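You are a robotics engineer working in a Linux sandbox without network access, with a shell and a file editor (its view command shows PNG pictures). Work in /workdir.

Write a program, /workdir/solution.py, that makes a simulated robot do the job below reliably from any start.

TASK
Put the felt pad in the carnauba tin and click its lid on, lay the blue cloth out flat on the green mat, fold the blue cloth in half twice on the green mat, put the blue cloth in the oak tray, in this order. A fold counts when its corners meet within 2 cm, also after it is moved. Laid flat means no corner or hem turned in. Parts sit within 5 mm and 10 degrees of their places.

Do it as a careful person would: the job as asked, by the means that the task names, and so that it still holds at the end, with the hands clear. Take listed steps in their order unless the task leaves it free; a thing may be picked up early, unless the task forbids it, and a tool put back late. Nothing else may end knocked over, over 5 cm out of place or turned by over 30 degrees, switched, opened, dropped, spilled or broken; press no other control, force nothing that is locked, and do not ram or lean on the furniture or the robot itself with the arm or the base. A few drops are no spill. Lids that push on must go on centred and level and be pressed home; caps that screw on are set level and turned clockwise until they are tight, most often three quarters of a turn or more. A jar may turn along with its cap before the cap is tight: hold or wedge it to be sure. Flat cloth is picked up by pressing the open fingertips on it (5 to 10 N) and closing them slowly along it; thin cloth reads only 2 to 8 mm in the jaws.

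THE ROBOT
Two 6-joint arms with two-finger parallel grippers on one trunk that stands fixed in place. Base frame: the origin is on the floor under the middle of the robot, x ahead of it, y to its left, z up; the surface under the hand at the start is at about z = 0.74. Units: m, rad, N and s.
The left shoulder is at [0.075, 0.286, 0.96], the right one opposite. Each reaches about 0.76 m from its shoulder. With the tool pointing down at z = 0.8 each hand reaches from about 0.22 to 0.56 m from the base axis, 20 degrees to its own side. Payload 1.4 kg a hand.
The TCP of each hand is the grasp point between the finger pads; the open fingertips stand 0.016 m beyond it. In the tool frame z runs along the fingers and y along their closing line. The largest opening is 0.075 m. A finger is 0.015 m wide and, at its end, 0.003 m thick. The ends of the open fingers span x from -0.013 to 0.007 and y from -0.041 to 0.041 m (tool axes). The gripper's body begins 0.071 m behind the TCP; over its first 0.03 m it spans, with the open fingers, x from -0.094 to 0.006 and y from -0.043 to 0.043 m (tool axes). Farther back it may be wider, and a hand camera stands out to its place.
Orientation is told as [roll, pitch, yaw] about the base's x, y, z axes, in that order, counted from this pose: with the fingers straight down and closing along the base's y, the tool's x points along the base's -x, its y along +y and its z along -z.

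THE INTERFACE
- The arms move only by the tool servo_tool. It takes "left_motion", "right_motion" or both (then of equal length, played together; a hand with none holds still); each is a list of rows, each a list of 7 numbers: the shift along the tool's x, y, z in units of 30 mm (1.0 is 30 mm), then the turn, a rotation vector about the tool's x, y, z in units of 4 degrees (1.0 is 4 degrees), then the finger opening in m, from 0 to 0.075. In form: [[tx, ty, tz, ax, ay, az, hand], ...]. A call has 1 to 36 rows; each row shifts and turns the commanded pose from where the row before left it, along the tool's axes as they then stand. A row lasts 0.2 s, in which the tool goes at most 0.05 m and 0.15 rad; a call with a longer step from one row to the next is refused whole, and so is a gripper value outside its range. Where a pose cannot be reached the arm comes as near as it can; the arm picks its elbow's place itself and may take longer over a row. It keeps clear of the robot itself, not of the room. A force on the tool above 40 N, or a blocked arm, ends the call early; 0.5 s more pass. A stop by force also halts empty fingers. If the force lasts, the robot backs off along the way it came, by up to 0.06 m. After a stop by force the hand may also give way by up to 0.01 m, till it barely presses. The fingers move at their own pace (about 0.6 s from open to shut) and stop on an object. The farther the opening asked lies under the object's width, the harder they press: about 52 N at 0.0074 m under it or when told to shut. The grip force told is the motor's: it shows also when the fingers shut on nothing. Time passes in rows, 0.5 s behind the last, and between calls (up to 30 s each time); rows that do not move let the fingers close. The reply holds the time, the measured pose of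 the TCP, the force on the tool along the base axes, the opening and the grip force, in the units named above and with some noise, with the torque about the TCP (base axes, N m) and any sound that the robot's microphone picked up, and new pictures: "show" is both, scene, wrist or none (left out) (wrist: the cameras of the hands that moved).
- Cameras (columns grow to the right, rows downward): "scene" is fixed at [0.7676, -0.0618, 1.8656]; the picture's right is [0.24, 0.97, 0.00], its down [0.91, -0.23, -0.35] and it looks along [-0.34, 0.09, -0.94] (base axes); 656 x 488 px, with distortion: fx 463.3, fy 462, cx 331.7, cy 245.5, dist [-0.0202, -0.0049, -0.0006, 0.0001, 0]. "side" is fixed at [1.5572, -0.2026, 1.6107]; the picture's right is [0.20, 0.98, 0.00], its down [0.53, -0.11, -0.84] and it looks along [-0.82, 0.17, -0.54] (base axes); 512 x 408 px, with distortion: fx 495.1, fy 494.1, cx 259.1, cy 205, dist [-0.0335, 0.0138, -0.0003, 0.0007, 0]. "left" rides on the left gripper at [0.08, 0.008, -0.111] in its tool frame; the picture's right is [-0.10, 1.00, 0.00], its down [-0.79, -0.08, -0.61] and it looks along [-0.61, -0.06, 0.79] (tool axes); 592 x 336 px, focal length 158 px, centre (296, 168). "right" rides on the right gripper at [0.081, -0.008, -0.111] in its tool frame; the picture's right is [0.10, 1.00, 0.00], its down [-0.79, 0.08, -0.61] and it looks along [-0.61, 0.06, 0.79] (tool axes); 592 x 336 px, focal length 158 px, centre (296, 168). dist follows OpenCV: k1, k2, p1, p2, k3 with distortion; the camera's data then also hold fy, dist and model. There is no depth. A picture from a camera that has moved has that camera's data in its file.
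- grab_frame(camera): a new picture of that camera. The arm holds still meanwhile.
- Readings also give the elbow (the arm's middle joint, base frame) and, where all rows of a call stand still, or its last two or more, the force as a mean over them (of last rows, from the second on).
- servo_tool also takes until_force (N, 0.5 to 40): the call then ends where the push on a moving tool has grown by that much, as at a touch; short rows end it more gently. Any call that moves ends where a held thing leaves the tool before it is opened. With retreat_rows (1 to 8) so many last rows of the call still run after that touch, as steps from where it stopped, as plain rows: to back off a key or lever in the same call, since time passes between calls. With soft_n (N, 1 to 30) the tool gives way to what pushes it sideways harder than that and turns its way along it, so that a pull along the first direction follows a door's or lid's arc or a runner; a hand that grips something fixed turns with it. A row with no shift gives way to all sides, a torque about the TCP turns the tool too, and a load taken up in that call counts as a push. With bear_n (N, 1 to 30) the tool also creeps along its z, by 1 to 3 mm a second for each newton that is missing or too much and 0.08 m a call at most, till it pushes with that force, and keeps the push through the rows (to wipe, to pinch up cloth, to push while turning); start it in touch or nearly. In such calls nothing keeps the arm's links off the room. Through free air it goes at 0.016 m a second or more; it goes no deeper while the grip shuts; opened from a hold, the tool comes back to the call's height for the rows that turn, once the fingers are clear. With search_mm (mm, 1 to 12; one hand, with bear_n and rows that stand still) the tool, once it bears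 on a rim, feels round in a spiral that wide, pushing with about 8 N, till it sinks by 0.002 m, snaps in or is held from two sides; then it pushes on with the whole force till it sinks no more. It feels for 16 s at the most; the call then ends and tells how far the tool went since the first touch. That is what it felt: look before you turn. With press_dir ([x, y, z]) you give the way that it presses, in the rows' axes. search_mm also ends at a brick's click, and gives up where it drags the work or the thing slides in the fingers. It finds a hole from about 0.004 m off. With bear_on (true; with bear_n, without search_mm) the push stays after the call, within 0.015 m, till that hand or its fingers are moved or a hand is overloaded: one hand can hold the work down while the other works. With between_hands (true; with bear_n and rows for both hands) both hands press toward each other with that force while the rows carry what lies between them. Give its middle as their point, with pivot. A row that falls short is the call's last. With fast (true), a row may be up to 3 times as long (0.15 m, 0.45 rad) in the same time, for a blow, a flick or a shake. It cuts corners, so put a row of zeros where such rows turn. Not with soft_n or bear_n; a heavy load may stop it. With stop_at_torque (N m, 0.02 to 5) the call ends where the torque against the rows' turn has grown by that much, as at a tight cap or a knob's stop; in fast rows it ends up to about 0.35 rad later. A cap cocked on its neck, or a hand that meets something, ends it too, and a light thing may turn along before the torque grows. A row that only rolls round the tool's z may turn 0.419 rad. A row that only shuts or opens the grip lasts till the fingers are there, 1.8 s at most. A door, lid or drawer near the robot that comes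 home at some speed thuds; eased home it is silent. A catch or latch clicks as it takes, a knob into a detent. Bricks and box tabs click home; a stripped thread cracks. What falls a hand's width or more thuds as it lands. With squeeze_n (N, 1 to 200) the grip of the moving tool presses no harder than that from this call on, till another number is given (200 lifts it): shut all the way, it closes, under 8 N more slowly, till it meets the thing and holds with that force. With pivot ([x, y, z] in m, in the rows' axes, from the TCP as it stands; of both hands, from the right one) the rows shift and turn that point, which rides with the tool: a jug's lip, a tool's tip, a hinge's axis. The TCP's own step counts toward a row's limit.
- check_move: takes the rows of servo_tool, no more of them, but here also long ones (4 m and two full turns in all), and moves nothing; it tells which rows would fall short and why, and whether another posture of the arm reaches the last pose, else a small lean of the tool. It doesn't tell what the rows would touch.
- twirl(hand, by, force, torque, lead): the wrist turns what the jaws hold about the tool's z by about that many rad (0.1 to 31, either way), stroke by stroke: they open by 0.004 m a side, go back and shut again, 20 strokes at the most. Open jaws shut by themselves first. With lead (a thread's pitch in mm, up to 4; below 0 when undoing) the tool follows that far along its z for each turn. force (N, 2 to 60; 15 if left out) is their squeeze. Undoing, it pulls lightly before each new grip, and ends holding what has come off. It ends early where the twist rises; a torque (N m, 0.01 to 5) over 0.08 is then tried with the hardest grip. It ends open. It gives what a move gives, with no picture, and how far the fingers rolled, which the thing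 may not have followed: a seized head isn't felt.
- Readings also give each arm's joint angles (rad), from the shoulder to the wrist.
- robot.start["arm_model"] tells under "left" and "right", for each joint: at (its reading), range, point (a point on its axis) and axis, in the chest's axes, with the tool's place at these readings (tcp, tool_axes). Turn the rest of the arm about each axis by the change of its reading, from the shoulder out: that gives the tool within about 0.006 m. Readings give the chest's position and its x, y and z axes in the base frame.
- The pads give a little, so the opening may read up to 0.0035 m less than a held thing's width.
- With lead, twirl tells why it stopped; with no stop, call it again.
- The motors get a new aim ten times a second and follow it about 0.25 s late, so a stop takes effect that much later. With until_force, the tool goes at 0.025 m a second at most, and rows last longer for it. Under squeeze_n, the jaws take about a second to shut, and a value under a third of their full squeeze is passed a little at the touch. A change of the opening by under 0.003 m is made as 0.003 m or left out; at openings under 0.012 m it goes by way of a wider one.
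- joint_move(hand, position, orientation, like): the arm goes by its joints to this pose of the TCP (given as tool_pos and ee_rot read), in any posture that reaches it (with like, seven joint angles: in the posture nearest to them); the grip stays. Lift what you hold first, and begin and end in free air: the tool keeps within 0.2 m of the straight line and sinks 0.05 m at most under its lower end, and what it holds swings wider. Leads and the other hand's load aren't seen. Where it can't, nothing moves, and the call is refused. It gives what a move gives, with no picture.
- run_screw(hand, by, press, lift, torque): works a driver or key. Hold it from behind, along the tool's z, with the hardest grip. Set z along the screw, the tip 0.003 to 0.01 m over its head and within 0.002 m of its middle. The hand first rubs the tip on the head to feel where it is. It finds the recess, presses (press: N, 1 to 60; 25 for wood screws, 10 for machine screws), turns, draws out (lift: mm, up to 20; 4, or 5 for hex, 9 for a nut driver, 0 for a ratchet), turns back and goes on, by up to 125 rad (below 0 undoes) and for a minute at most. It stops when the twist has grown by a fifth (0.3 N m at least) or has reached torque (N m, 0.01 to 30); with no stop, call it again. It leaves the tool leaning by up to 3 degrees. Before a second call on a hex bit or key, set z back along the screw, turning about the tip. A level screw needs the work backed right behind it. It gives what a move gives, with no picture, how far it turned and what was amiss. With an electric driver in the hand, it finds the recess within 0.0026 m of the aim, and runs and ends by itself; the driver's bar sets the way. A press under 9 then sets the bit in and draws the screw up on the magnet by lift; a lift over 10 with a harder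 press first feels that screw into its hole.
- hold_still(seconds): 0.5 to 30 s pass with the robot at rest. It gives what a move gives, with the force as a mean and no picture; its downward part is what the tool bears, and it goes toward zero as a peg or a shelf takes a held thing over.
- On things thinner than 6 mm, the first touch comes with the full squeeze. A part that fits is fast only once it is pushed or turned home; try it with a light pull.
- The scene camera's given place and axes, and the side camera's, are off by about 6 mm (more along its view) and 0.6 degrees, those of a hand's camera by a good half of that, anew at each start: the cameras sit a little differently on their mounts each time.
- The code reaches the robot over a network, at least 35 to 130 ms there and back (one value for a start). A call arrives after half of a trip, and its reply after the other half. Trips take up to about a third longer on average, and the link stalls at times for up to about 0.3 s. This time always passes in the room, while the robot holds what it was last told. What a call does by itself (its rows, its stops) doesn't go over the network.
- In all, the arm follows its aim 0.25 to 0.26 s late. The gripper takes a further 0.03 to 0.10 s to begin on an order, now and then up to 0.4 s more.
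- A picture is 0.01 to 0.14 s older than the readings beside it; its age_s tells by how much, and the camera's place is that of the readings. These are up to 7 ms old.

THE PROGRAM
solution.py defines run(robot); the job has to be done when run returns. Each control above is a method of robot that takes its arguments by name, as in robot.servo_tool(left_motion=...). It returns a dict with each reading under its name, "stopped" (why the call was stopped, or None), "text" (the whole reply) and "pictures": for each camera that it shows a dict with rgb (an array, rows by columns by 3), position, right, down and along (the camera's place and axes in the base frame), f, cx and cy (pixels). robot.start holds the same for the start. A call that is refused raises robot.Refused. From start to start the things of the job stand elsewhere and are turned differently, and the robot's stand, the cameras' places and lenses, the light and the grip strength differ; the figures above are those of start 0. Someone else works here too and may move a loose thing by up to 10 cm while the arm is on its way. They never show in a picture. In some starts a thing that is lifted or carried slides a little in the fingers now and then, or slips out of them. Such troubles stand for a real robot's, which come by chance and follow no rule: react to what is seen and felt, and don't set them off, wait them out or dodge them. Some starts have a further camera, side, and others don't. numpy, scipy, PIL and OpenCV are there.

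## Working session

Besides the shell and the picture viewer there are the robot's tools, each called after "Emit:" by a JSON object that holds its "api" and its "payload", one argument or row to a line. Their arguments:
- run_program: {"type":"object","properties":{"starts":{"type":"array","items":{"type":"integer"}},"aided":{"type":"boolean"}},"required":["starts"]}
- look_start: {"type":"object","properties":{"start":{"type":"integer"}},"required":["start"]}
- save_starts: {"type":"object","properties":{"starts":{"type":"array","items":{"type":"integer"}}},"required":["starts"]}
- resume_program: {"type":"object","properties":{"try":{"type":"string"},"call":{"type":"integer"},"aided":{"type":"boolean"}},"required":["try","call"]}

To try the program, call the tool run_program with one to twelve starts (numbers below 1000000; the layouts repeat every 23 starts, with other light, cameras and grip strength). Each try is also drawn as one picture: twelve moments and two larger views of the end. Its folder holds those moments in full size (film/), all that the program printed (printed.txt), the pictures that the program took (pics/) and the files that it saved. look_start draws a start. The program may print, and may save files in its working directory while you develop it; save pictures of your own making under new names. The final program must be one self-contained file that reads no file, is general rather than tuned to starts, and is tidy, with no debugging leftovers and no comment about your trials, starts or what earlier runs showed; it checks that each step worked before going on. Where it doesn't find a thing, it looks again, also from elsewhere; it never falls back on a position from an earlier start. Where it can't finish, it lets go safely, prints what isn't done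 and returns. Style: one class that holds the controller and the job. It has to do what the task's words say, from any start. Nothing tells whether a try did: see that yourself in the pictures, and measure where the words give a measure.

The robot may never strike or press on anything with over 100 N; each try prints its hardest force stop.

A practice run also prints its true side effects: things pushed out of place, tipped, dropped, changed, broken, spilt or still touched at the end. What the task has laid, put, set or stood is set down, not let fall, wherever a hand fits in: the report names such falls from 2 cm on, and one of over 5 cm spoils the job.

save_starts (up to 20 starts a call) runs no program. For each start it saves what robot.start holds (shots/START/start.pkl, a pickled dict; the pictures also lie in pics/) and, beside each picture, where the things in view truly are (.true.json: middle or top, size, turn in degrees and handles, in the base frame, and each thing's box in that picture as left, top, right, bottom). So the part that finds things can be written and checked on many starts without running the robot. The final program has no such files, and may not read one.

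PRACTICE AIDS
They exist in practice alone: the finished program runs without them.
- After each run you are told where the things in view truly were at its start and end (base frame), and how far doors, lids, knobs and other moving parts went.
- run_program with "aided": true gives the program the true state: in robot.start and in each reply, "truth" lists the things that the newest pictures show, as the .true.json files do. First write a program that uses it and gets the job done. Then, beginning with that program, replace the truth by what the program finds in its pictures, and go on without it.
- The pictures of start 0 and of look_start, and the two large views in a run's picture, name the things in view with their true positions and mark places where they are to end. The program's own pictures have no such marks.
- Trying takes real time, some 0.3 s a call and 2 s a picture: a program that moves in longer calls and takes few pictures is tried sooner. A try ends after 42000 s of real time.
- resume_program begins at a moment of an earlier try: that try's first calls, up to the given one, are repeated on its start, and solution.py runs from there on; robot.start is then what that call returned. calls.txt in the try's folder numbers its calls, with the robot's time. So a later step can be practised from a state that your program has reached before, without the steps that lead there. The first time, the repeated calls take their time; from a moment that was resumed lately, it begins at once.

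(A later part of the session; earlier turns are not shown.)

```bash
cd /workdir; cat src/70_cloth.py | head -520
```

```text
    # ------------------------------------------------------------ handling cloth

    def see_cloth(self):
        for _ in range(3):
            self.park()
            self.scene = self.look("scene")
            outline = cloth_outline(self.scene, self.mat)
            if outline is not None:
                return outline
        raise RuntimeError("the blue cloth was not found")

    def sweep(self, *stations, **options):
        """Takes hands through stations, each of which gives every hand's pose."""
        return self.move({hand: [station[hand] for station in stations] for hand in stations[0]}, **options)

    def grip_at(self, hand, tip, inset=INSET, lean=0.1):
        """The pose on the bench that closes as nearly across a tip of the cloth as the arm allows, or None."""
        point = at_height(tip.place + inset * tip.inward, TABLE)
        facing = outward(hand, point)
        twist = wrapped(bearing(tip.inward) - facing, np.pi) if tip.yaw is None else wrapped(tip.yaw - facing)
        for share in np.linspace(1, 0, 21):
            pose = self.reaching(hand, point, lean, facing + share * twist)
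            if pose is not None:
                return pose
        return None

    def arms_clear(self, *stations):
        """Whether the arms keep clear of each other in these stations, with a finger's width to spare."""
        motions = {}
        for hand, side in SIDE.items():
            poses = [self.as_read(hand, self.nearest_to(hand, shifted(each[hand], [0, -0.01 * side, 0])))
                     for each in stations]
            motions[hand + "_motion"] = [row_between(*step, OPEN) for step in zip([self.aim[hand]] + poses, poses)]
        return "other arm" not in self.robot.check_move(**motions)["text"]

    def hover(self, grips, opening):
        """Brings the hands, from outside, to just above their grips; tells whether they got there."""
        middle = np.mean([pose[:3, 3] for pose in grips.values()], axis=0)
        apart = {hand: shifted(pose, 0.05 * UP + (0.12 - min(length(pose[:3, 3] - middle), 0.12))
                               * unit(pose[:3, 3] - middle)) for hand, pose in grips.items()}
        there = all(length(self.tip(hand) - pose[:3, 3]) < 0.04 for hand, pose in grips.items())
        if not (there or self.travel(apart, opening=opening, height=TABLE + 0.08)):
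            return False
        self.sweep(raised(grips, 0.019), opening=opening)
        self.settle(raised(grips, 0.016), within=0.002, tries=2)
        self.grips.update(grips)
        return True

    def shut_slowly(self, *hands, opening=0.008):
        rows = int((self.opening[hands[0]] - opening) / 0.0059)
        self.sweep(dict.fromkeys(hands), opening=opening, rows=rows, squeeze_n=200)

    def nip(self, grips, lift=0.02, force=5):
        """Presses the open fingers on the cloth, closes them along it and lifts the tuck.

        They shut only until they just hold, since a crushed tuck does not fall open again.
        """
        self.sweep(grips, {hand: pushing(hand, pose, -force * UP) for hand, pose in grips.items()}, rows=2)
        self.shut_slowly(*grips)
        self.sweep(raised(grips, 0.002))
        for opening in (0.0046, 0.0032, 0.0024):
            loose = [hand for hand in grips if self.reading[hand + "_grasp_force"] < 3]
            if loose:
                self.sweep(dict.fromkeys(loose), opening=opening)
        self.sweep(raised(grips, lift), rows=2)

    def pinch(self, tips, inset=INSET, opening=PINCH, lean=0.1):
        """Pinches the cloth up at each hand's tip, deeper and wider where that fails; tells whether all hold."""
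        for more in (0.0, 0.005, 0.012):
            grips = {hand: self.grip_at(hand, tip, inset + more, lean) for hand, tip in tips.items()
                     if not (more and self.holding(hand))}
            if not grips or any(pose is None for pose in grips.values()):
                break
            if not self.hover(grips, min(opening + 2 * more, WIDE_PINCH)):
                break
            self.nip(grips, force=7 if opening == WIDE_PINCH else 4 + 200 * more)
        return self.holding(*tips)

    def holding(self, *hands):
        return all(0.0008 < self.width(hand) < 0.025 for hand in hands)

    def let_go(self, *hands, opening=PINCH):
        self.sweep(dict.fromkeys(hands), opening=opening)
        self.withdraw(*hands)

    def set_down(self, *hands, opening=PINCH):
        """Lets go of the cloth; where a carry ended early, only after lowering it onto the bench."""
        for hand in hands:
            x, y, height = self.tip(hand) - TABLE * UP
            if height > 0.03 and self.holding(hand):
                place = [np.clip(x, self.mat[0] - 0.05, 0.58), max(y, self.mat[1] - 0.05)]
                self.carry([{hand: placed(self.pose(hand), at_height(place, TABLE + up))} for up in (height, 0.015)])
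        self.let_go(*hands, opening=opening)

    def withdraw(self, *hands):
        self.sweep({hand: shifted(self.aimed(hand), 0.02 * UP - 0.03 * self.aimed(hand)[:3, 2]) for hand in hands},
                   speed=0.12)

    def carry(self, stations, speed=0.2):
        """Takes hands smoothly through stations, as nearly as they reach; tells whether all still hold."""
        steps = []
        for first, second in zip([{hand: self.aimed(hand) for hand in stations[0]}] + stations, stations):
            count = max(rows_between(first[hand], second[hand], 0.95 * speed) for hand in first)
            steps += [{hand: self.nearest_to(hand, blend(first[hand], second[hand], (row + 1) / count))
                       for hand in first} for row in range(count)]
        return self.sweep(*steps, speed=speed, calm=True) and self.holding(*stations[0])

    def lined_up(self, middle, angle, gap, height, tilt=0.0):
        """A station for both hands on such a line, set against it as at the pinch, then tilted about it."""
        station, change = {}, angle - line_between(self.grips)[1]
        for hand, side in SIDE.items():
            yaw = yaw_of(self.grips[hand])
            pose = tilted(turned(self.grips[hand], np.clip(yaw + change, -2.2, 2.2) - yaw), angle - np.pi / 2, tilt)
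            station[hand] = placed(pose, at_height(middle + side * gap / 2 * heading(angle), TABLE + height))
        return station

    def hoisting(self, middle, gap, height):
        """Stations that lift what both hands hold until it hangs, and bring them abreast."""
        first_middle, first_angle, _ = line_between(self.grips)
        return [self.lined_up(first_middle + moved * (middle - first_middle),
                              first_angle + swung * wrapped(np.pi / 2 - first_angle), gap, height)
                for moved, swung in ((0.4, 0.3), (0.7, 0.7), (1.0, 1.0))]

    def stretch(self):
        """Draws the hands apart until the cloth between them is taut; tells how far apart that is."""
        for _ in range(10):
            self.sweep({hand: shifted(self.aimed(hand), [0, 0.015 * side, 0]) for hand, side in SIDE.items()}, rows=2)
            gap = self.tip("left")[1] - self.tip("right")[1]
            if self.aimed("left")[1, 3] - self.aimed("right")[1, 3] - gap > 0.014 or not self.holding(*SIDE):
                break
        return gap

    def hang_out(self, tips):
        """Lifts the cloth by the first of the tips in reach and draws it out, so that its farthest corner trails."""
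        x, y = self.spot[0] - 0.02, max(self.mat[1] - 0.09, -0.15)
        for hand, tip in product(SIDE, tips):
            if self.grip_at(hand, tip) is not None:
                if self.pinch({hand: tip}):
                    way = [(np.clip(y, tip.place[1] - 0.2, tip.place[1] + 0.1), 0.47), (y, 0.47), (y + 0.08, 0.4),
                           (y + 0.4, 0.06), (y + 0.48, 0.01)]
                    self.carry([{hand: leaning([x, across, TABLE + height], -0.6 * SIDE[hand], 0.1)}
                                for across, height in way])
                return self.set_down(hand)
        raise RuntimeError("the cloth lies out of reach")

    def laying(self, way, start, end):
        """Places and heights through which to lay hanging cloth down this way, along x from start to end."""
        span = np.clip(start, max(0.26, self.mat[0] - MAT / 2 - 0.02), 0.73) - end[0]
        return [(end + [np.clip(span, -to_go, to_go), 0], height) for to_go, height in way]

    def lay_out(self, tips, way):
        """Lifts the cloth by two tips, stretches it and lays it down along the way."""
        if self.pinch(tips):
            gap = max(line_between(self.grips)[2] - 0.035, 0.16)
            if self.carry(self.hoisting(way[0][0], gap, way[0][1] + 0.015)):
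                gap = self.stretch() - 0.012
            self.carry([self.lined_up(place, np.pi / 2, gap, height) for place, height in way], 0.16)
        self.set_down(*SIDE)

    def plan_lay(self, outline, spent):
        """The best tips that both hands can lay the cloth out by, the way, and whether it may then lie flat."""
        for flaws, tips, beyond in pairs_of(outline, spent):
            self.grips = {hand: self.grip_at(hand, tip) for hand, tip in tips.items()}
            if flaws < 0.19 and all(pose is not None for pose in self.grips.values()):
                last = beyond and flaws < 0.1 and spread_of(outline) > 0.55
                y = self.spot[1] if last else max(0, self.mat[1] + 0.08)
                x = self.spot[0] - 0.147 if beyond else max(0.64, self.mat[0] + 0.11)
                way = self.laying(LAYING, 1.0 * beyond, np.array([x, y]))
                gap = max(line_between(self.grips)[2] - 0.035, 0.16)
                if self.arms_clear(raised(self.grips, 0.08), self.grips, *self.hoisting(way[0][0], gap, way[0][1]),
                                   self.lined_up(way[-1][0], np.pi / 2, gap, 0.02)):
                    return tips, way, last
        return None

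    def smooth(self, corners, left, right):
        """Presses on two corners and strokes them outward."""
        tips = {"left": corner_tip(corners, left), "right": corner_tip(corners, right)}
        grips = {hand: self.grip_at(hand, tip) for hand, tip in tips.items()}
        if all(pose is not None for pose in grips.values()) and self.travel(raised(grips, 0.02), opening=0.0):
            self.settle(raised(grips, 0.02), within=0.003, tries=1)
            out = {hand: at_height(-tip.inward, 0) for hand, tip in tips.items()}
            self.sweep(grips, {hand: pushing(hand, pose, -4 * UP) for hand, pose in grips.items()},
                       *({hand: pushing(hand, shifted(pose, far * out[hand]), pull * out[hand] - 4 * UP)
                          for hand, pose in grips.items()} for far, pull in ((0.015, 2), (0.006, 0))), rows=3)
            self.sweep(raised({hand: self.pose(hand) for hand in SIDE}, 0.04))

    def flatten(self):
        """Lays the cloth out again and again, by the best corners that show, until it lies flat on the mat."""
        outline, spent, tries = self.see_cloth(), [], 0
        for attempt in range(20):
            plan = self.plan_lay(outline, spent) if tries < 8 and (attempt or spread_of(outline) > 0.45) else None
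            if plan is None:
                self.hang_out(sorted(tips_of(outline), key=lambda tip: 0.1 * near_any(tip, spent)
                                     - length(tip.place - outline.mean(axis=0))))
                spent, tries = [self.tip("left")[:2]], 0
                outline = self.see_cloth()
                self.laid(outline, 3)
                continue
            tips, way, last = plan
            self.lay_out(tips, way)
            spent, tries = [self.tip(hand)[:2] for hand in SIDE], tries + 1
            outline = self.see_cloth()
            self.laid(outline, last)
            for left, right in ((3, 1), (2, 0)):
                if last and 0.004 < misshape(outline, (CLOTH, CLOTH)) < 0.016:
                    self.smooth(four_corners(outline)[0], left, right)
                    outline = self.see_cloth()
                    self.laid(outline, 2)
            if last and misshape(outline, (CLOTH, CLOTH)) <= 0.007:
                return four_corners(outline)[0]
        raise RuntimeError("the cloth would not lie flat")

    def fold_once(self, corners):
        """Lifts the cloth by its middle line, so that the halves hang together, and lays them down."""
        if self.pinch(halving_line(self.scene, corners), 0.018, WIDE_PINCH):
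            way = self.laying(HALVING, 1.0, np.array([max(0.37, self.mat[0] - 0.17), self.spot[1]]))
            gap = line_between(self.grips)[2] + 0.004
            if self.carry(self.hoisting(way[0][0], gap, way[0][1] + 0.025)):
                self.carry([self.lined_up(place, np.pi / 2, gap, height, 0.7) for place, height in way], 0.12)
        self.set_down(*SIDE, opening=0.024)

    def scoop_hems(self, middle, spine):
        """Slides the left hand's lower finger under the arch in both hems and shuts on them; tells whether it holds two.

        The arch is raised by the right hand, which holds the middle of the first fold in the pose spine.
        """
        for cant in (0.5, 0.7, 0.85):
            self.go("right", tilted(shifted(spine, [0, 0.01, 0.05]), np.pi / 2, cant))
            stripe = hem_stripe(self.look("scene"), self.mat, middle + [0.036, -0.028])
            way = [[middle[0] - 0.006, stripe[1] + 0.03], [middle[0] - 0.006, stripe[1] - 0.016],
                   stripe - [0.032, SCOOP], stripe - [0.038, SCOOP]]
            poses = [scooping(at_height(place, TABLE), PINCH) for place in way]
            self.go("left", shifted(poses[0], 0.008 * UP))
            self.settle({"left": shifted(poses[0], 0.003 * UP)}, tries=1)
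            self.go("left", *(pushing("left", pose, -2 * UP) for pose in poses[:3]), speed=0.06)
            self.settle({"left": shifted(poses[3], 0.004 * UP)}, tries=2)
            lifted = at_height(way[3] + [0, 0.008], TABLE + 0.042)
            self.sweep({"left": scooping(lifted, PINCH), "right": shifted(spine, [0, 0.005, 0.04])}, speed=0.08)
            self.go("left", scooping(lifted, 0.003), opening=0.0027, rows=6, rest=1, squeeze_n=200)
            if self.reading["left_grasp_force"] > 1.5:
                return True
            self.go("left", shifted(poses[3], 0.012 * UP), shifted(poses[0], 0.012 * UP), opening=PINCH, speed=0.06)
        return False

    def fold_again(self, corners):
        """Lifts the halved cloth by the middles of its fold and of both hems, and lays the halves down together."""
        tips = halving_line(self.scene, corners)
        middle = tips["left"].place
        self.travel({"left": scooping(at_height(middle + [0, 0.02], TABLE + 0.015), PINCH)}, opening=PINCH)
        if self.pinch({"right": tips["right"]}, INSET, WIDE_PINCH) and self.scoop_hems(middle, self.grips["right"]):
            spine, end = self.grips["right"], max(0.34, self.mat[0] - 0.18)
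            way = self.laying(HALVING, end + 0.23, np.array([end, spine[1, 3] + 0.005]))
            across = [0.01, middle[1] - spine[1, 3] - SCOOP + 0.004]
            way = [(spine[:2, 3], 0.17), (way[0][0], 0.17)] + way
            stations = [{"left": scooping(at_height(place + across, TABLE + height), 0.003, roll),
                         "right": tilted(placed(spine, at_height(place, TABLE + height)), 0, tilt)}
                        for (place, height), roll, tilt in zip(way, (-1, -1, -1, -0.6, 0, 0.25), (0, 0) + 4 * (0.7,))]
            if self.carry(stations[:2]) and (self.mark("hang") or self.carry(stations[2:], 0.12)):
                self.go("left", None, opening=0.014)
                self.go("left", shifted(self.aimed("left"), [0, 0.04, 0.012]), speed=0.06)
                return self.let_go("right", opening=0.024)
        self.set_down(*SIDE, opening=0.024)

    def swivel(self, corners, goal):
        """Presses on two opposite corners of the halved cloth and turns it on the mat, till its fold lies on the right."""
        middle, angle = corners.mean(axis=0), np.pi / 2 - bearing(corners[1:3].mean(axis=0) - corners.mean(axis=0))
        tips = {"left": corner_tip(corners, 2), "right": corner_tip(corners, 0)}
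        stations, pressed = [], []
        for part in np.linspace(0, 1, 21):
            frame = np.r_[middle + part * (goal - middle), part * angle]
            points = {hand: from_frame(frame, tip.place + 0.045 * tip.inward - middle) for hand, tip in tips.items()}
            stations.append({hand: self.nearest_to(hand, leaning(at_height(point, TABLE + 0.003),
                                                                 frame[2] - 0.8 - 0.5 * SIDE[hand], 0.0))
                             for hand, point in points.items()})
            pressed.append({hand: pushing(hand, pose, at_height(unit(points[hand] - frame[:2]), -6))
                            for hand, pose in stations[-1].items()})
        self.travel(raised(stations[0], 0.025), opening=0.0)
        self.sweep(stations[0], pressed[0], rows=2)
        self.sweep(*pressed, speed=0.1)
        self.sweep(stations[-1], raised(stations[-1], 0.04))
        self.park("left")

    def steer(self, places, angle):
        """Presses the open fingers on the folded cloth and slides it through the places, turning it on the first leg."""
        places = np.concatenate([np.linspace(first, second, 16) for first, second in zip(places, places[1:])])
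        yaw = (outward("right", places[0]) + outward("right", places[-1]) - angle) / 2
        poses = [self.reaching("right", at_height(place, level_at(self.tray, place) + 0.006),
                               yaw=yaw + angle * min(step / 15, 1)) for step, place in enumerate(places)]
        if all(pose is not None for pose in poses) and self.travel({"right": shifted(poses[0], 0.025 * UP)}, opening=OPEN):
            self.go("right", poses[0], pushing("right", poses[0], -6 * UP), rows=2)
            self.go("right", *(pushing("right", pose, -6 * UP) for pose in poses), speed=0.1, rest=1)
            self.go("right", shifted(self.pose("right"), 0.04 * UP))

    def see_square(self, opening):
        """Corners of the folded cloth, beginning with the open one, which lies at about this bearing."""
        outline = self.see_cloth()
        corners = four_corners(outline)[0]
        if misshape(outline, (CLOTH / 2, CLOTH / 2)) > 0.03:
            raise RuntimeError("the cloth is not folded square")
        return np.roll(corners, -np.argmax(corners @ heading(opening)), axis=0)

    def see_corners(self, square):
        """Looks down on the open corner from close by: its tip, and how far the cloth's own corners lie apart."""
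        above = square[0] + 0.06 * heading(outward("right", square[0]))
        for height in (0.07, 0.12):
            pose = self.nearest_to("right", leaning(at_height(above, TABLE + height), outward("right", above), -0.1))
            self.travel({"right": pose}, opening=OPEN, rest=1)
            ends = outer_corners(self.look("right"), square, level_at(self.tray, square[0]) + 0.004)
            if ends is not None:
                return Tip(ends.mean(axis=0), np.pi / 2, unit(square[2] - ends.mean(axis=0))), length(ends[0] - ends[1])
        raise RuntimeError("the corners of the cloth were not found")

    def gather(self, tip, toward):
        """Shuts the fingers on the open corner from beside it, which brings the four corners together.

        The hand is turned to suit a way toward that place. Gives its pose, or None if it holds nothing.
        """
        place = tip.place + 0.015 * tip.inward
        facing = outward("right", (place + toward) / 2)
        grip = self.nearest_to("right", leaning(at_height(place, level_at(self.tray, place)),
                                                facing + wrapped(bearing(tip.inward) - facing, np.pi), 0.0))
        self.hover({"right": grip}, OPEN)
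        self.go("right", grip, pushing("right", grip, -3 * UP), rows=2)
        self.shut_slowly("right", opening=0.014)
        self.go("right", shifted(grip, 0.002 * UP))
        for opening in (0.009, 0.007, 0.0055, 0.0045, 0.0035):
            if self.reading["right_grasp_force"] < 1.5:
                self.go("right", None, opening=opening)
        return grip

    def tow(self, tip, way):
        """Draws the folded cloth by its open corner through (place, height) of the way, then pats the corner down."""
        grip = self.gather(tip, way[-1][0])
        self.carry([{"right": placed(grip, at_height(*step))} for step in way], 0.08)
        self.go("right", None, opening=0.04)
        place = self.tip("right")[:2] - 0.007 * tip.inward
        pat = self.nearest_to("right", placed(grip, at_height(place, level_at(self.tray, place) + 0.008)))
        inside = shifted(pat, at_height(0.04 * tip.inward, 0.004))
        self.go("right", shifted(pat, 0.035 * UP))
        self.go("right", shifted(inside, 0.03 * UP), opening=0.008, rows=3)
        self.go("right", inside, pat, pushing("right", pat, -3 * UP), speed=0.06, rows=2)
        self.go("right", shifted(pat, 0.04 * UP))

    def square_up(self, square):
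        """Lifts the open corner, gathered, until the layers have slid into line; gives the square and its spread."""
        for attempt in range(4):
            tip, apart = self.see_corners(square)
            if apart < 0.012 + 0.002 * attempt or attempt == 3:
                break
            level, frame = level_at(self.tray, tip.place), np.r_[tip.place, bearing(tip.inward)]
            self.tow(tip, [(from_frame(frame, step[:2]), level + step[2])
                           for step in ((0.035, 0, 0.07), (0.035, 0.025, 0.07), (0.035, -0.025, 0.07),
                                        (0.035, 0, 0.07), (0.008, 0, 0.006))])
            square = self.see_square(bearing(-tip.inward))
        if apart > 0.02:
            raise RuntimeError("the corners of the cloth do not meet")
        return square

    def line_up(self, square):
        """Slides and turns the folded cloth, a little at a time, until it points at the tray's corner."""
        way = self.tray[2] + self.entry
        start = self.tray[:2] + RUN_UP * heading(way)
        for _ in range(7):
            middle, opening = square.mean(axis=0), bearing(square[0] - square[2])
            angle = wrapped(way + np.pi - opening)
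            if abs(angle) < 0.1 and length(middle - start) < 0.015:
                break
            goal = start if abs(angle) < 1.15 else (middle + start) / 2
            angle = np.clip(angle, -1.15, 1.15)
            self.steer([middle, [goal[0], max(middle[1], goal[1])], goal], angle)
            square = self.see_square(opening + 0.6 * angle)
        return square

    # ------------------------------------------------------------ the job

    def fold_twice(self, corners):
        self.fold_once(corners)
        outline = self.see_cloth()
        self.half("f1", outline)
        if misshape(outline, (CLOTH / 2, CLOTH)) > 0.016:
            raise RuntimeError("the first fold is crooked")
        self.swivel(four_corners(outline)[0], [self.spot[0], np.clip(0, self.mat[1] - 0.1, self.mat[1] + 0.1)])
        outline = self.see_cloth()
        self.half("sw", outline)
        if misshape(outline, (CLOTH, CLOTH / 2)) > 0.02:
            raise RuntimeError("the halved cloth would not turn")
        self.fold_again(four_corners(outline)[0])
        return self.square_up(self.see_square(np.pi / 4))

    def fold_cloth(self):
        """Lays the cloth flat and folds it twice, from the beginning again where a fold goes wrong."""
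        self.slide_tray(self.plan_bench())
        for _ in range(4):
            corners = self.flatten()
            with suppress(RuntimeError):
                self.square = self.fold_twice(corners)
                return
        raise RuntimeError("the folds would not come out straight")

    def stow_cloth(self):
        back = heading(self.tray[2] + self.entry)
        for _ in range(3):
            tip, _ = self.see_corners(self.line_up(self.square))
            self.tow(tip, [(tip.place + 0.015 * back, TABLE + 0.06), (self.tray[:2] + 0.05 * back, TABLE + 0.06),
                           (self.tray[:2] - 0.03 * back, TABLE + 0.04), (self.tray[:2] - 0.092 * back, TABLE + 0.014)])
            self.square = self.see_square(bearing(-back))
            if abs(into_frame(self.tray, self.square)).max() < TRAY_OUTER:
                self.square = self.square_up(self.square)
                return
        raise RuntimeError("the cloth would not go into the tray")

    def survey(self):
        self.calibrate()
        self.spot = np.clip([0.44, 0], self.mat[:2] - 0.035, self.mat[:2] + 0.03)
        self.see_tray(self.mat[:2] - [0, 0.33])
        self.home = self.tray

    def tidy_up(self):
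        """Lets go of what is still held, slides the tray back to where it stood and takes the hands away."""
        held = [hand for hand in SIDE if self.reading[hand + "_grasp_force"] > 1.5]
        if held and self.mat is not None:
            self.set_down(*held, opening=OPEN)
        if self.home is not None:
            self.see_tray(self.tray[:2])
            self.slide_tray(self.home)
        self.park()

    def run(self):
        steps = [(self.survey, "finding the things"), (self.put_pad_in_tin, "pad into the tin"),
                 (self.put_lid_on, "lid on the tin"), (self.fold_cloth, "cloth laid flat and folded twice"),
                 (self.stow_cloth, "cloth into the tray")]
        for todo in (steps, [(self.tidy_up, "tray back in its place, hands clear")]):
            try:
                while todo:
                    todo[0][0]()
                    todo.pop(0)
            except (RuntimeError, self.robot.Refused) as trouble:
                print(f"Stopped: {trouble}. Not done: {'; '.join(name for _, name in todo)}.")
```

```bash
cd /workdir; cat src/50_ctrl.py src/60_tray.py
```

```text
# ---------------------------------------------------------------- controller and job

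class Job:
    """Drives both arms and does the job. A step that cannot be finished raises RuntimeError."""

    def __init__(self, robot):
        self.robot = robot
        self.clicked = False
        self.note(robot.start)
        self.aim = dict(self.read)
        self.grips = {}
        self.mount = {}
        self.opening = {hand: OPEN for hand in SIDE}
        self.errors = {hand: USUAL_ERRORS.copy() for hand in SIDE}
        self.scene_error = np.zeros(6)
        self.tint = {}
        self.gripper = {}
        self.scene = self.mat = self.spot = self.tray = self.home = self.entry = self.tin = self.square = None

    # ------------------------------------------------------------ moving

    def note(self, reply):
        self.reading, self.read = reply, {}
        self.clicked |= any(sound in str(reply.get("heard")) for sound in ("snap", "click"))
        for hand in SIDE:
            axes = Rotation.from_euler("xyz", reply[hand + "_ee_rot"]).as_matrix() @ FINGERS_DOWN
            self.read[hand] = pose_of(reply[hand + "_tool_pos"] + TIP_BEYOND_TCP * axes[:, 2], axes)

    def corrected(self, hand, read):
        return true_pose(hand, arm_joints(hand, read), self.errors[hand])

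    def as_read(self, hand, pose):
        """What the arm reads when the hand is truly at this pose."""
        read = pose
        for _ in range(3):
            joints = arm_joints(hand, read)
            read = arm_pose(hand, joints) @ np.linalg.inv(true_pose(hand, joints, self.errors[hand])) @ pose
        return read

    def pose(self, hand):
        return self.corrected(hand, self.read[hand])

    def aimed(self, hand):
        return self.corrected(hand, self.aim[hand])

    def tip(self, hand):
        return self.pose(hand)[:3, 3]

    def width(self, hand):
        return self.reading[hand + "_gripper_width"]

    def can_reach(self, hand, pose):
        return has_room(pose) and reaches(hand, self.as_read(hand, pose))

    def reaching(self, hand, point, lean=0.1, yaw=None):
        """A pose with level fingertips that leans as near to the given angle as the arm allows, or None."""
        yaw = outward(hand, point) if yaw is None else yaw
        poses = (leaning(point, yaw, lean + more) for more in TILTS)
        return next((pose for pose in poses if self.can_reach(hand, pose)), None)

    def nearest_to(self, hand, pose):
        """The pose in reach that comes nearest to this one: tilted if need be, else drawn in."""
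        inward = at_height(unit([0.4, 0.3 * SIDE[hand]] - pose[:2, 3]), 0)
        for back, tilt in product(np.arange(0, 0.3, 0.01), TILTS):
            near = tilted(shifted(pose, back * inward), outward(hand, pose[:3, 3]), tilt)
            roll = SIDE[hand] * arm_joints(hand, near)[5]
            near = near @ nudge([0, 0, 0, 0, 0, roll - np.clip(roll, -1.8, 1.8)])
            if reaches(hand, near) and self.can_reach(hand, near):
                return near
        raise RuntimeError("a place lies out of reach")

    def play(self, tracks, **options):
        """Sends each hand's list of (pose as read, opening); tells whether it ran to its end.

        A call also ends where cloth merely shifts in the fingers: then the rest is played.
        """
        while all(tracks.values()):
            motions = {hand + "_motion": [] for hand in tracks}
            for hand, track in tracks.items():
                for pose, opening in track[:MOST_ROWS]:
                    motions[hand + "_motion"].append(row_between(self.aim[hand], pose, opening))
                    self.aim[hand], self.opening[hand] = pose, opening
            self.note(self.robot.servo_tool(**motions, **options))
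            shift = re.search(r"row (\d+).*left the tool", self.reading["stopped"] or "")
            tracks = {hand: track[int(shift[1]) - 1 if shift else MOST_ROWS:] for hand, track in tracks.items()}
            if self.reading["stopped"] or "out of reach" in self.reading["text"]:
                for hand in tracks:
                    self.aim_here(hand)
                if not shift:
                    return False
                count = max(rows_between(self.aim[hand], track[0][0], 0.15) for hand, track in tracks.items())
                tracks = {hand: [(blend(self.aim[hand], track[0][0], row / count), track[0][1])
                                 for row in range(1, count)] + track for hand, track in tracks.items()}
        return True

    def aim_here(self, hand):
        """Makes the hand's present pose its aim, which is unknown after a call that ended early."""
        self.aim[hand] = self.read[hand]
        with suppress(self.robot.Refused):
            self.note(self.robot.joint_move(hand=hand, position=self.reading[hand + "_tool_pos"],
                                            orientation=self.reading[hand + "_ee_rot"],
                                            like=self.reading[hand + "_joint angles"]))

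    def move(self, ways, speed=0.22, opening=None, rows=1, rest=0, calm=False, **options):
        """Moves hands together, each straight through its list of poses (None: stay).

        The fingers go to the opening over the first stretch; a stretch has at least so many rows.
        """
        tracks = {hand: [] for hand in ways}
        now = {hand: (self.aim[hand], self.opening[hand]) for hand in ways}
        for stretch in zip(*ways.values()):
            goals = {hand: now[hand][0] if pose is None else within_limits(hand, self.as_read(hand, pose))
                     for hand, pose in zip(ways, stretch)}
            count = max(rows, *(rows_between(now[hand][0], goal, speed) for hand, goal in goals.items()))
            for hand, goal in goals.items():
                pose, gap = now[hand]
                change = 0 if opening is None else opening - gap
                tracks[hand] += [(blend(pose, goal, row / count), gap + change * row / count)
                                 for row in range(1, count + 1)]
                now[hand] = tracks[hand][-1]
        if calm:
            tracks = {hand: calmed([(self.aim[hand], self.opening[hand])] + track) for hand, track in tracks.items()}
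        return self.play({hand: track + track[-1:] * rest for hand, track in tracks.items()}, **options)

    def go(self, hand, *poses, **options):
        return self.move({hand: poses}, **options)

    def settle(self, goals, within=0.0015, tries=3):
        """Works off what friction leaves between free hands and goals near them."""
        for _ in range(tries):
            misses = {hand: goal[:3, 3] - self.tip(hand) for hand, goal in goals.items()}
            misses = {hand: miss for hand, miss in misses.items() if within < length(miss) < 0.03}
            if not misses:
                return
            self.play({hand: [(shifted(self.aim[hand], 0.85 * miss), self.opening[hand])] * 2
                       for hand, miss in misses.items()})

    def travel(self, goals, height=TABLE + 0.11, **options):
        """Takes hands to their goals, crossing the bench at no less than this height."""
        ways = {}
        for hand, goal in goals.items():
            start = self.aimed(hand)
            joints = np.linspace(arm_joints(hand, start), arm_joints(hand, goal), 4)
            way = [start] + [arm_pose(hand, between) for between in joints[1:-1]] + [goal]
            ways[hand] = [shifted(pose, UP * max(0, height - pose[2, 3])) for pose in way] + [goal]
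        return self.move(ways, **options)

    def park(self, *hands):
        """Opens the hands and swings them out to the sides, clear of the scene camera's view."""
        goals = {hand: self.reaching(hand, [0.18, 0.55 * SIDE[hand], 0.98]) for hand in hands or SIDE}
        goals = {hand: goal for hand, goal in goals.items() if length(goal[:3, 3] - self.tip(hand)) > 0.03}
        if goals and not self.travel(goals, opening=OPEN):
            for hand, goal in 2 * list(goals.items()):
                self.go(hand, shifted(self.pose(hand), 0.08 * unit(self.tip(hand) - self.tip(OTHER[hand])) * [1, 1, 0]))
                self.travel({hand: goal}, opening=OPEN)

    # ------------------------------------------------------------ looking

    def look(self, camera):
        picture = self.robot.grab_frame(camera=camera)["pictures"][camera]
        rgb = np.asarray(picture["rgb"], np.float32)
        dist = picture.get("dist")
        view = {"rgb": rgb, "grey": rgb.mean(axis=2), "pose": camera_pose(picture),
                "focal": np.array([picture["f"], picture.get("fy") or picture["f"]]),
                "centre": np.array([picture["cx"], picture["cy"]]),
                "dist": np.zeros(5) if dist is None else np.array(dist, float),
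                "blind": self.gripper.get(camera, np.zeros(rgb.shape[:2], bool))}
        if camera in SIDE:
            mount = self.mount.setdefault(camera, np.linalg.inv(self.read[camera]) @ view["pose"])
            self.read[camera] = view["pose"] @ np.linalg.inv(mount)  # a hand may creep on after a call
            view["joints"] = arm_joints(camera, self.read[camera])
            view["pose"] = self.pose(camera) @ mount @ nudge(self.errors[camera][16:])
        else:
            view["pose"] = view["pose"] @ nudge(self.scene_error)
        if self.tint.get(camera) is None:
            self.tint[camera] = mat_tint(view, self.mat)
        tint = self.tint[camera]
        view["colour"] = chroma(rgb) - ((-0.15, -0.22) if tint is None else tint)
        view["blue"] = view["colour"][..., 1] - view["colour"][..., 0]
        return view

    def calibrate(self):
        """Finds the mat, then fits the scene camera and both arms to its edges."""
        for hand in SIDE:
            self.look(hand)
        self.park()
        for _ in range(3):
            self.tint.clear()
            view = self.look("scene")
            self.mat = find_mat(view)
            if self.mat is not None:
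                break
        else:
            raise RuntimeError("the green mat was not found")
        self.fit_scene_camera(view)
        views = {hand: [] for hand in SIDE}
        for ahead, aside, height, twist, lean in ((-0.08, 0.32, 0.15, -0.7, 0.0), (0.1, 0.22, 0.16, -0.3, 0.3),
                                                  (0.0, 0.15, 0.2, 0.8, 0.2), (-0.1, 0.15, 0.16, 0.2, -0.1),
                                                  (-0.1, 0.2, 0.13, -0.1, 0.6)):
            goals = {}
            for hand, side in SIDE.items():
                point = at_height(from_frame(self.mat, [ahead, aside * side]), TABLE + height)
                goals[hand] = self.nearest_to(hand, leaning(point, outward(hand, point) + twist * side, lean))
            self.travel(goals, rest=1)
            for hand in SIDE:
                views[hand].append(self.look(hand))
        for hand in SIDE:
            self.fit_arm(hand, views[hand])

    def fit_scene_camera(self, view):
        rays = sight_lines(view, mat_edge(view))
        spread = np.array([0.006, 0.006, 0.012, 0.01, 0.01, 0.01])

        def misfit(error):
            pixels = off_mat_edge(view["pose"] @ nudge(error * spread), rays, self.mat) * view["focal"][0]
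            return np.r_[2 * pixels, error]

        self.scene_error = spread * least_squares(misfit, np.zeros(6), loss="soft_l1").x

    def fit_arm(self, hand, views):
        mount = self.mount[hand]
        self.gripper[hand], tips = gripper_shape(views, project({**views[0], "pose": mount}, OPEN_TIPS))
        sightings = [(view["joints"], sight_lines(view, mat_edge(view))) for view in views]

        def misfit(scaled, tolerance):
            errors = USUAL_ERRORS + ERROR_SPREAD * scaled
            camera = mount @ nudge(errors[16:])
            pixels = views[0]["focal"][0] * np.concatenate(
                [off_mat_edge(true_pose(hand, joints, errors) @ camera, rays, self.mat)
                 for joints, rays in sightings])
            off_tips = project({**views[0], "pose": camera}, OPEN_TIPS) - tips
            return np.r_[scaled, 3 * off_tips.ravel(), 0.6 * tolerance * np.arctan(pixels / tolerance)]

        scaled = np.zeros(len(USUAL_ERRORS))
        for tolerance in (15, 4, 1.5):
            fit = least_squares(misfit, scaled, args=(tolerance,), ftol=1e-3, max_nfev=15)
            scaled = fit.x
        self.errors[hand] = USUAL_ERRORS + ERROR_SPREAD * scaled
        return np.median(abs(fit.fun[len(scaled):])) / 0.6


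    def views_of(self, place, height):
        """Pictures of a place, one after the other: the scene camera's, then the right hand's from above."""
        self.park()
        yield self.look("scene")
        for shift in ([0.0, 0.0], [-0.06, 0.06], [0.0, -0.08]):
            point = at_height(place + shift, TABLE + height)
            self.travel({"right": self.nearest_to("right", leaning(point, outward("right", point), -0.4))}, rest=1)
            yield self.look("right")

    # ------------------------------------------------------------ the tray

    def see_tray(self, near):
        for view in self.views_of(near, 0.2):
            tray = find_tray(view, self.mat)
            if tray is not None:
                self.tray = tray
                return
        raise RuntimeError("the oak tray was not found")

    def wall_grip(self, goal):
        """The poses from and to which to slide the tray, by the wall that lies most in line with its middle."""
        grips = []
        for side, along in product(np.pi * np.array([0.5, 1, 1.5]), np.linspace(-0.07, 0.07, 8)):
            wall = TRAY_WALL * heading(side) + along * heading(side + np.pi / 2)
            first, last = from_frame(self.tray, wall), from_frame(goal, wall)
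            facing = outward("right", (first + last) / 2)
            yaw = facing + wrapped(self.tray[2] + side + np.pi / 2 - facing, np.pi)
            ends = [self.reaching("right", at_height(place, TRAY_FLOOR + 0.015), yaw=yaw + angle)
                    for place, angle in ((first, 0), (last, wrapped(goal[2] - self.tray[2])))]
            if all(end is not None for end in ends):
                lever = abs(aside(first, last, from_frame(self.tray, [0.04, 0])))
                grips.append((lever + 0.3 * max(end[2, 2] for end in ends), *ends))
        if not grips:
            raise RuntimeError("the tray is out of reach")
        return min(grips, key=lambda grip: grip[0])[1:]

    def slide_tray(self, goal):
        """Slides the tray over the bench into this frame."""
        for within in (0.012, 0.016, 0.02, 0.028, 0.036):
            if length(goal[:2] - self.tray[:2]) < within and abs(wrapped(goal[2] - self.tray[2])) < 6 * within:
                return
            start, end = self.wall_grip(goal)
            self.travel({"right": shifted(start, 0.025 * UP)}, opening=0.028)
            self.settle({"right": shifted(start, 0.025 * UP)}, within=0.003)
            self.go("right", start, speed=0.08)
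            self.go("right", None, opening=0.0, squeeze_n=200)
            if self.width("right") > 0.004:
                self.go("right", end, speed=0.06, rest=2)
                self.go("right", shifted(end, np.clip(end[:3, 3] - self.tip("right"), -0.04, 0.04)), speed=0.06)
                self.go("right", self.pose("right"))
            self.let_go("right", opening=0.024)
            self.see_tray(goal[:2])
        raise RuntimeError("the tray would not slide")

    def plan_bench(self):
        """Chooses where the tray stands during the work, and over which corner of its well the cloth will come."""
        reach = from_frame(self.tray, list(product((-TRAY_OUTER, TRAY_LEDGE), (-TRAY_OUTER, TRAY_OUTER))))
        away = min(0, self.spot[1] - CLOTH / 2 - 0.045 - reach[:, 1].max())
        plans = []
        for corner, hindrance in ((-1, 0.6), (1, 0.15), (3, 0.0), (5, 0.0)):
            way = self.tray[2] + corner * np.pi / 4
            start = self.tray[0] + RUN_UP * np.cos(way)
            ahead = np.clip(start, max(self.mat[0] - 0.12, 0.35), 0.6) - start
            plans.append((abs(wrapped(way - np.pi / 2)) + hindrance + 4 * abs(ahead), ahead, corner * np.pi / 4))
        _, ahead, self.entry = min(plans)
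        to_bench_edge = min(0, self.mat[0] - MAT / 2 - 0.015 - reach[:, 0].min())
        return self.tray + [max(ahead, to_bench_edge), away, 0]

    # ------------------------------------------------------------ pad, tin and lid

    def spy(self, view, thing, near, reach):
        """The middle of the top of pad or lid, if it shows near a place."""
        for within in (reach, 0.02):
            on_tin = thing is LID and length(near - self.tin) < 0.02
            level = SEAT if on_tin else level_at(self.tray, near)
            near = find_round(view, thing, near, within, level, thing.look)
            if near is None:
                return None
        return at_height(near, level + thing.height)

    def seek(self, thing):
        middle = from_frame(self.tray, [0.07, 0])
        for view in self.views_of(middle, 0.16):
            top = self.spy(view, thing, middle, 0.3)
            if top is not None:
                return top
        raise RuntimeError(f"the {thing.name} was not found")

    def views_of_tin(self):
        for height in (0.035, 0.06):
            above = self.reaching("right", at_height(self.tin, RIM + height), 0.2)
            if above is None:
                raise RuntimeError("the tin is out of reach")
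            self.travel({"right": above}, height=above[2, 3], opening=OPEN, rest=1)
            yield self.look("right")

    def seek_tin(self):
        """Finds the open tin on the tray's ledge, and measures its place from close by."""
        ledge = from_frame(self.tray, [(TRAY_OUTER + TRAY_LEDGE) / 2, 0])
        for view in self.views_of(ledge, 0.16):
            self.tin = find_round(view, TIN, ledge, 0.12, LEDGE_TOP, TIN.look)
            for close in () if self.tin is None else self.views_of_tin():
                place = find_round(close, TIN, self.tin, 0.03, LEDGE_TOP, TIN.look)
                if place is not None:
                    self.tin = place
                    return
        raise RuntimeError("the tin was not found")

    def grip_round(self, top, opening):
        """The pose at a round thing's top that keeps the fingers off tin and walls, with a lean that suits the tin."""
        def cramped(twist):
            fingers = rectangle(np.r_[top[:2], outward("right", top) + twist], (0.024, opening + 0.01))
            walls = abs(abs(into_frame(self.tray, fingers)).max(axis=1) - TRAY_WALL) - 0.005
            return 0.002 * abs(twist) - min(walls.min(), length(fingers - self.tin).min() - 0.034, 0.006)

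        for twist, lean in product(sorted(np.arange(-1.5, 1.6, 0.25), key=cramped), np.arange(0.1, 0.8, 0.04)):
            grip = leaning(top, outward("right", top) + twist, lean)
            at_tin = leaning(at_height(self.tin, SEAT), outward("right", self.tin), lean)
            if all(self.can_reach("right", shifted(pose, up * UP)) for pose in (grip, at_tin) for up in (-0.02, 0.05)):
                return grip, at_tin
        raise RuntimeError("a part lies out of reach")

    def fetch(self, thing):
        """Picks pad or lid up once it stays where it was seen; the pose that holds it on the tin's seat, or None."""
        top, opening = self.seek(thing), 2 * thing.radius + 0.016
        for _ in range(5):
            grip, at_tin = self.grip_round(top, opening)
            self.travel({"right": shifted(grip, 0.012 * UP)}, height=TRAY_TOP + 0.045, opening=opening, rest=2)
            seen, top = top, self.spy(self.look("right"), thing, top[:2], 0.12)
            if top is None:
                top = self.seek(thing)
            elif length(top - seen) < 0.008:
                break
        else:
            return None
        self.settle({"right": placed(grip, top + 0.005 * UP)})
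        self.settle({"right": placed(grip, top - thing.bite * UP)}, tries=2)
        self.go("right", None, opening=0.0, squeeze_n=thing.squeeze)
        depth = top[2] - self.tip("right")[2]
        if self.holds(thing):
            self.go("right", placed(grip, at_height(top, max(top[2], TRAY_TOP + thing.height))), speed=0.1)
        if self.holds(thing):
            return shifted(at_tin, (thing.height - depth) * UP)
        self.let_go("right", opening=opening)
        return None

    def holds(self, thing):
        return -0.011 < self.width("right") - 2 * thing.radius < 0.005

    def bring(self, thing, seated):
        """Carries pad or lid over the tin; the seated pose, corrected for how it sits in the fingers, or None."""
        above = shifted(seated, 0.02 * UP)
        self.go("right", shifted(above, at_height(0.06 * unit(self.tip("right")[:2] - self.tin), 0)), above,
                speed=0.1, rest=1)
        view = self.look("right")
        tip = self.tip("right")
        middle = find_round(view, thing, tip, thing.radius / 2, tip[2] + SEAT - seated[2, 3], "felt", "metal")
        if not self.holds(thing):
            self.let_go("right", opening=OPEN)
            return None
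        return seated if middle is None else shifted(seated, at_height(tip[:2] - middle, 0))

    def release_pad(self, seated):
        """Feels for the tin's mouth with the pad, and lets go as low as the fingers can still open over the rim."""
        for miss in FEELING:
            at_rim = placed(seated, at_height(from_frame(np.r_[seated[:2, 3], yaw_of(seated)], 1.5 * miss), RIM))
            self.settle({"right": shifted(at_rim, 0.016 * UP)}, within=0.001)
            self.settle({"right": shifted(at_rim, 0.005 * UP)}, tries=2)
            if self.tip("right")[2] < RIM + 0.009:
                break
        for height in (0.009, 0.013, 0.017):
            self.go("right", None, opening=0.048)
            if self.width("right") > 0.045:
                break
            self.go("right", None, opening=0.0)
            self.settle({"right": shifted(at_rim, height * UP)}, tries=2)
        self.withdraw("right")

    def pad_is_seated(self):
        return any(find_round(view, PAD, self.tin, 0.008, WAX, PAD.look) is not None for view in self.views_of_tin())

    def stroke_rim(self, angle):
        """Passes the shut fingers over the tin from one side, so that a pad that caught on its rim tips in."""
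        over = self.nearest_to("right", leaning(at_height(self.tin, RIM + 0.007), outward("right", self.tin), 0.1))
        beside = shifted(over, at_height(0.055 * heading(yaw_of(over) + angle), 0))
        self.travel({"right": beside}, opening=0.0)
        self.go("right", over, speed=0.04)

    def put_pad_in_tin(self):
        self.seek_tin()
        for _ in range(6):
            seated = self.fetch(PAD)
            seated = None if seated is None else self.bring(PAD, seated)
            if seated is not None:
                self.release_pad(seated)
            for angle in np.pi * np.array([0, 1, 0.5, -0.5, 0]):
                if self.pad_is_seated():
                    return
                if seated is not None:
                    self.stroke_rim(angle)
        raise RuntimeError("the pad would not go into the tin")

    def seat_lid(self, seated):
        """Hooks the tilted lid over the tin's near rim and rolls it level; tells whether it sank onto its seat."""
        yaw, middle = yaw_of(seated), at_height(self.tin, SEAT + LID.height / 2)

        def held(out, up, tilt=0.0):
            swing = tilted(pose_of(middle, np.eye(3)), yaw, tilt) @ shifted(seated, -middle)
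            return shifted(swing, at_height(out * heading(yaw), up))

        self.go("right", held(-0.008, 0.027, 0.33))
        self.settle({"right": held(-0.008, 0.012, 0.33)})
        self.settle({"right": held(0.003, 0.011, 0.33)})
        self.go("right", held(0.008, 0.001), held(0.0, -0.005), rows=6, rest=1)
        return self.tip("right")[2] < seated[2, 3] + 0.004

    def press_home(self):
        """Bears down harder and harder until a click is heard, then eases off."""
        pose = self.pose("right")
        for force in range(9, 46, 4):
            if self.clicked or not self.go("right", pushing("right", pose, -force * UP), rows=2):
                break
        self.go("right", pose, rows=3)

    def put_lid_on(self):
        for _ in range(5):
            seated, self.clicked = self.fetch(LID), False
            for miss in FEELING:
                aim = None if seated is None else self.bring(LID, seated)
                if aim is None:
                    break
                if self.seat_lid(shifted(aim, turn("z", yaw_of(aim)) @ at_height(miss, 0))) or self.clicked:
                    self.press_home()
                if self.clicked:
                    break
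                self.go("right", shifted(aim, 0.03 * UP), speed=0.08)
            else:
                in_well = shifted(seated, at_height(self.tray[:2] - self.tin, TRAY_FLOOR - SEAT))
                self.travel({"right": self.nearest_to("right", in_well)}, height=RIM + 0.03, speed=0.1)
            self.let_go("right", opening=OPEN)
            if self.clicked and any(self.spy(view, LID, self.tin, 0.02) is not None for view in self.views_of_tin()):
                return
        raise RuntimeError("the lid would not click on")
```

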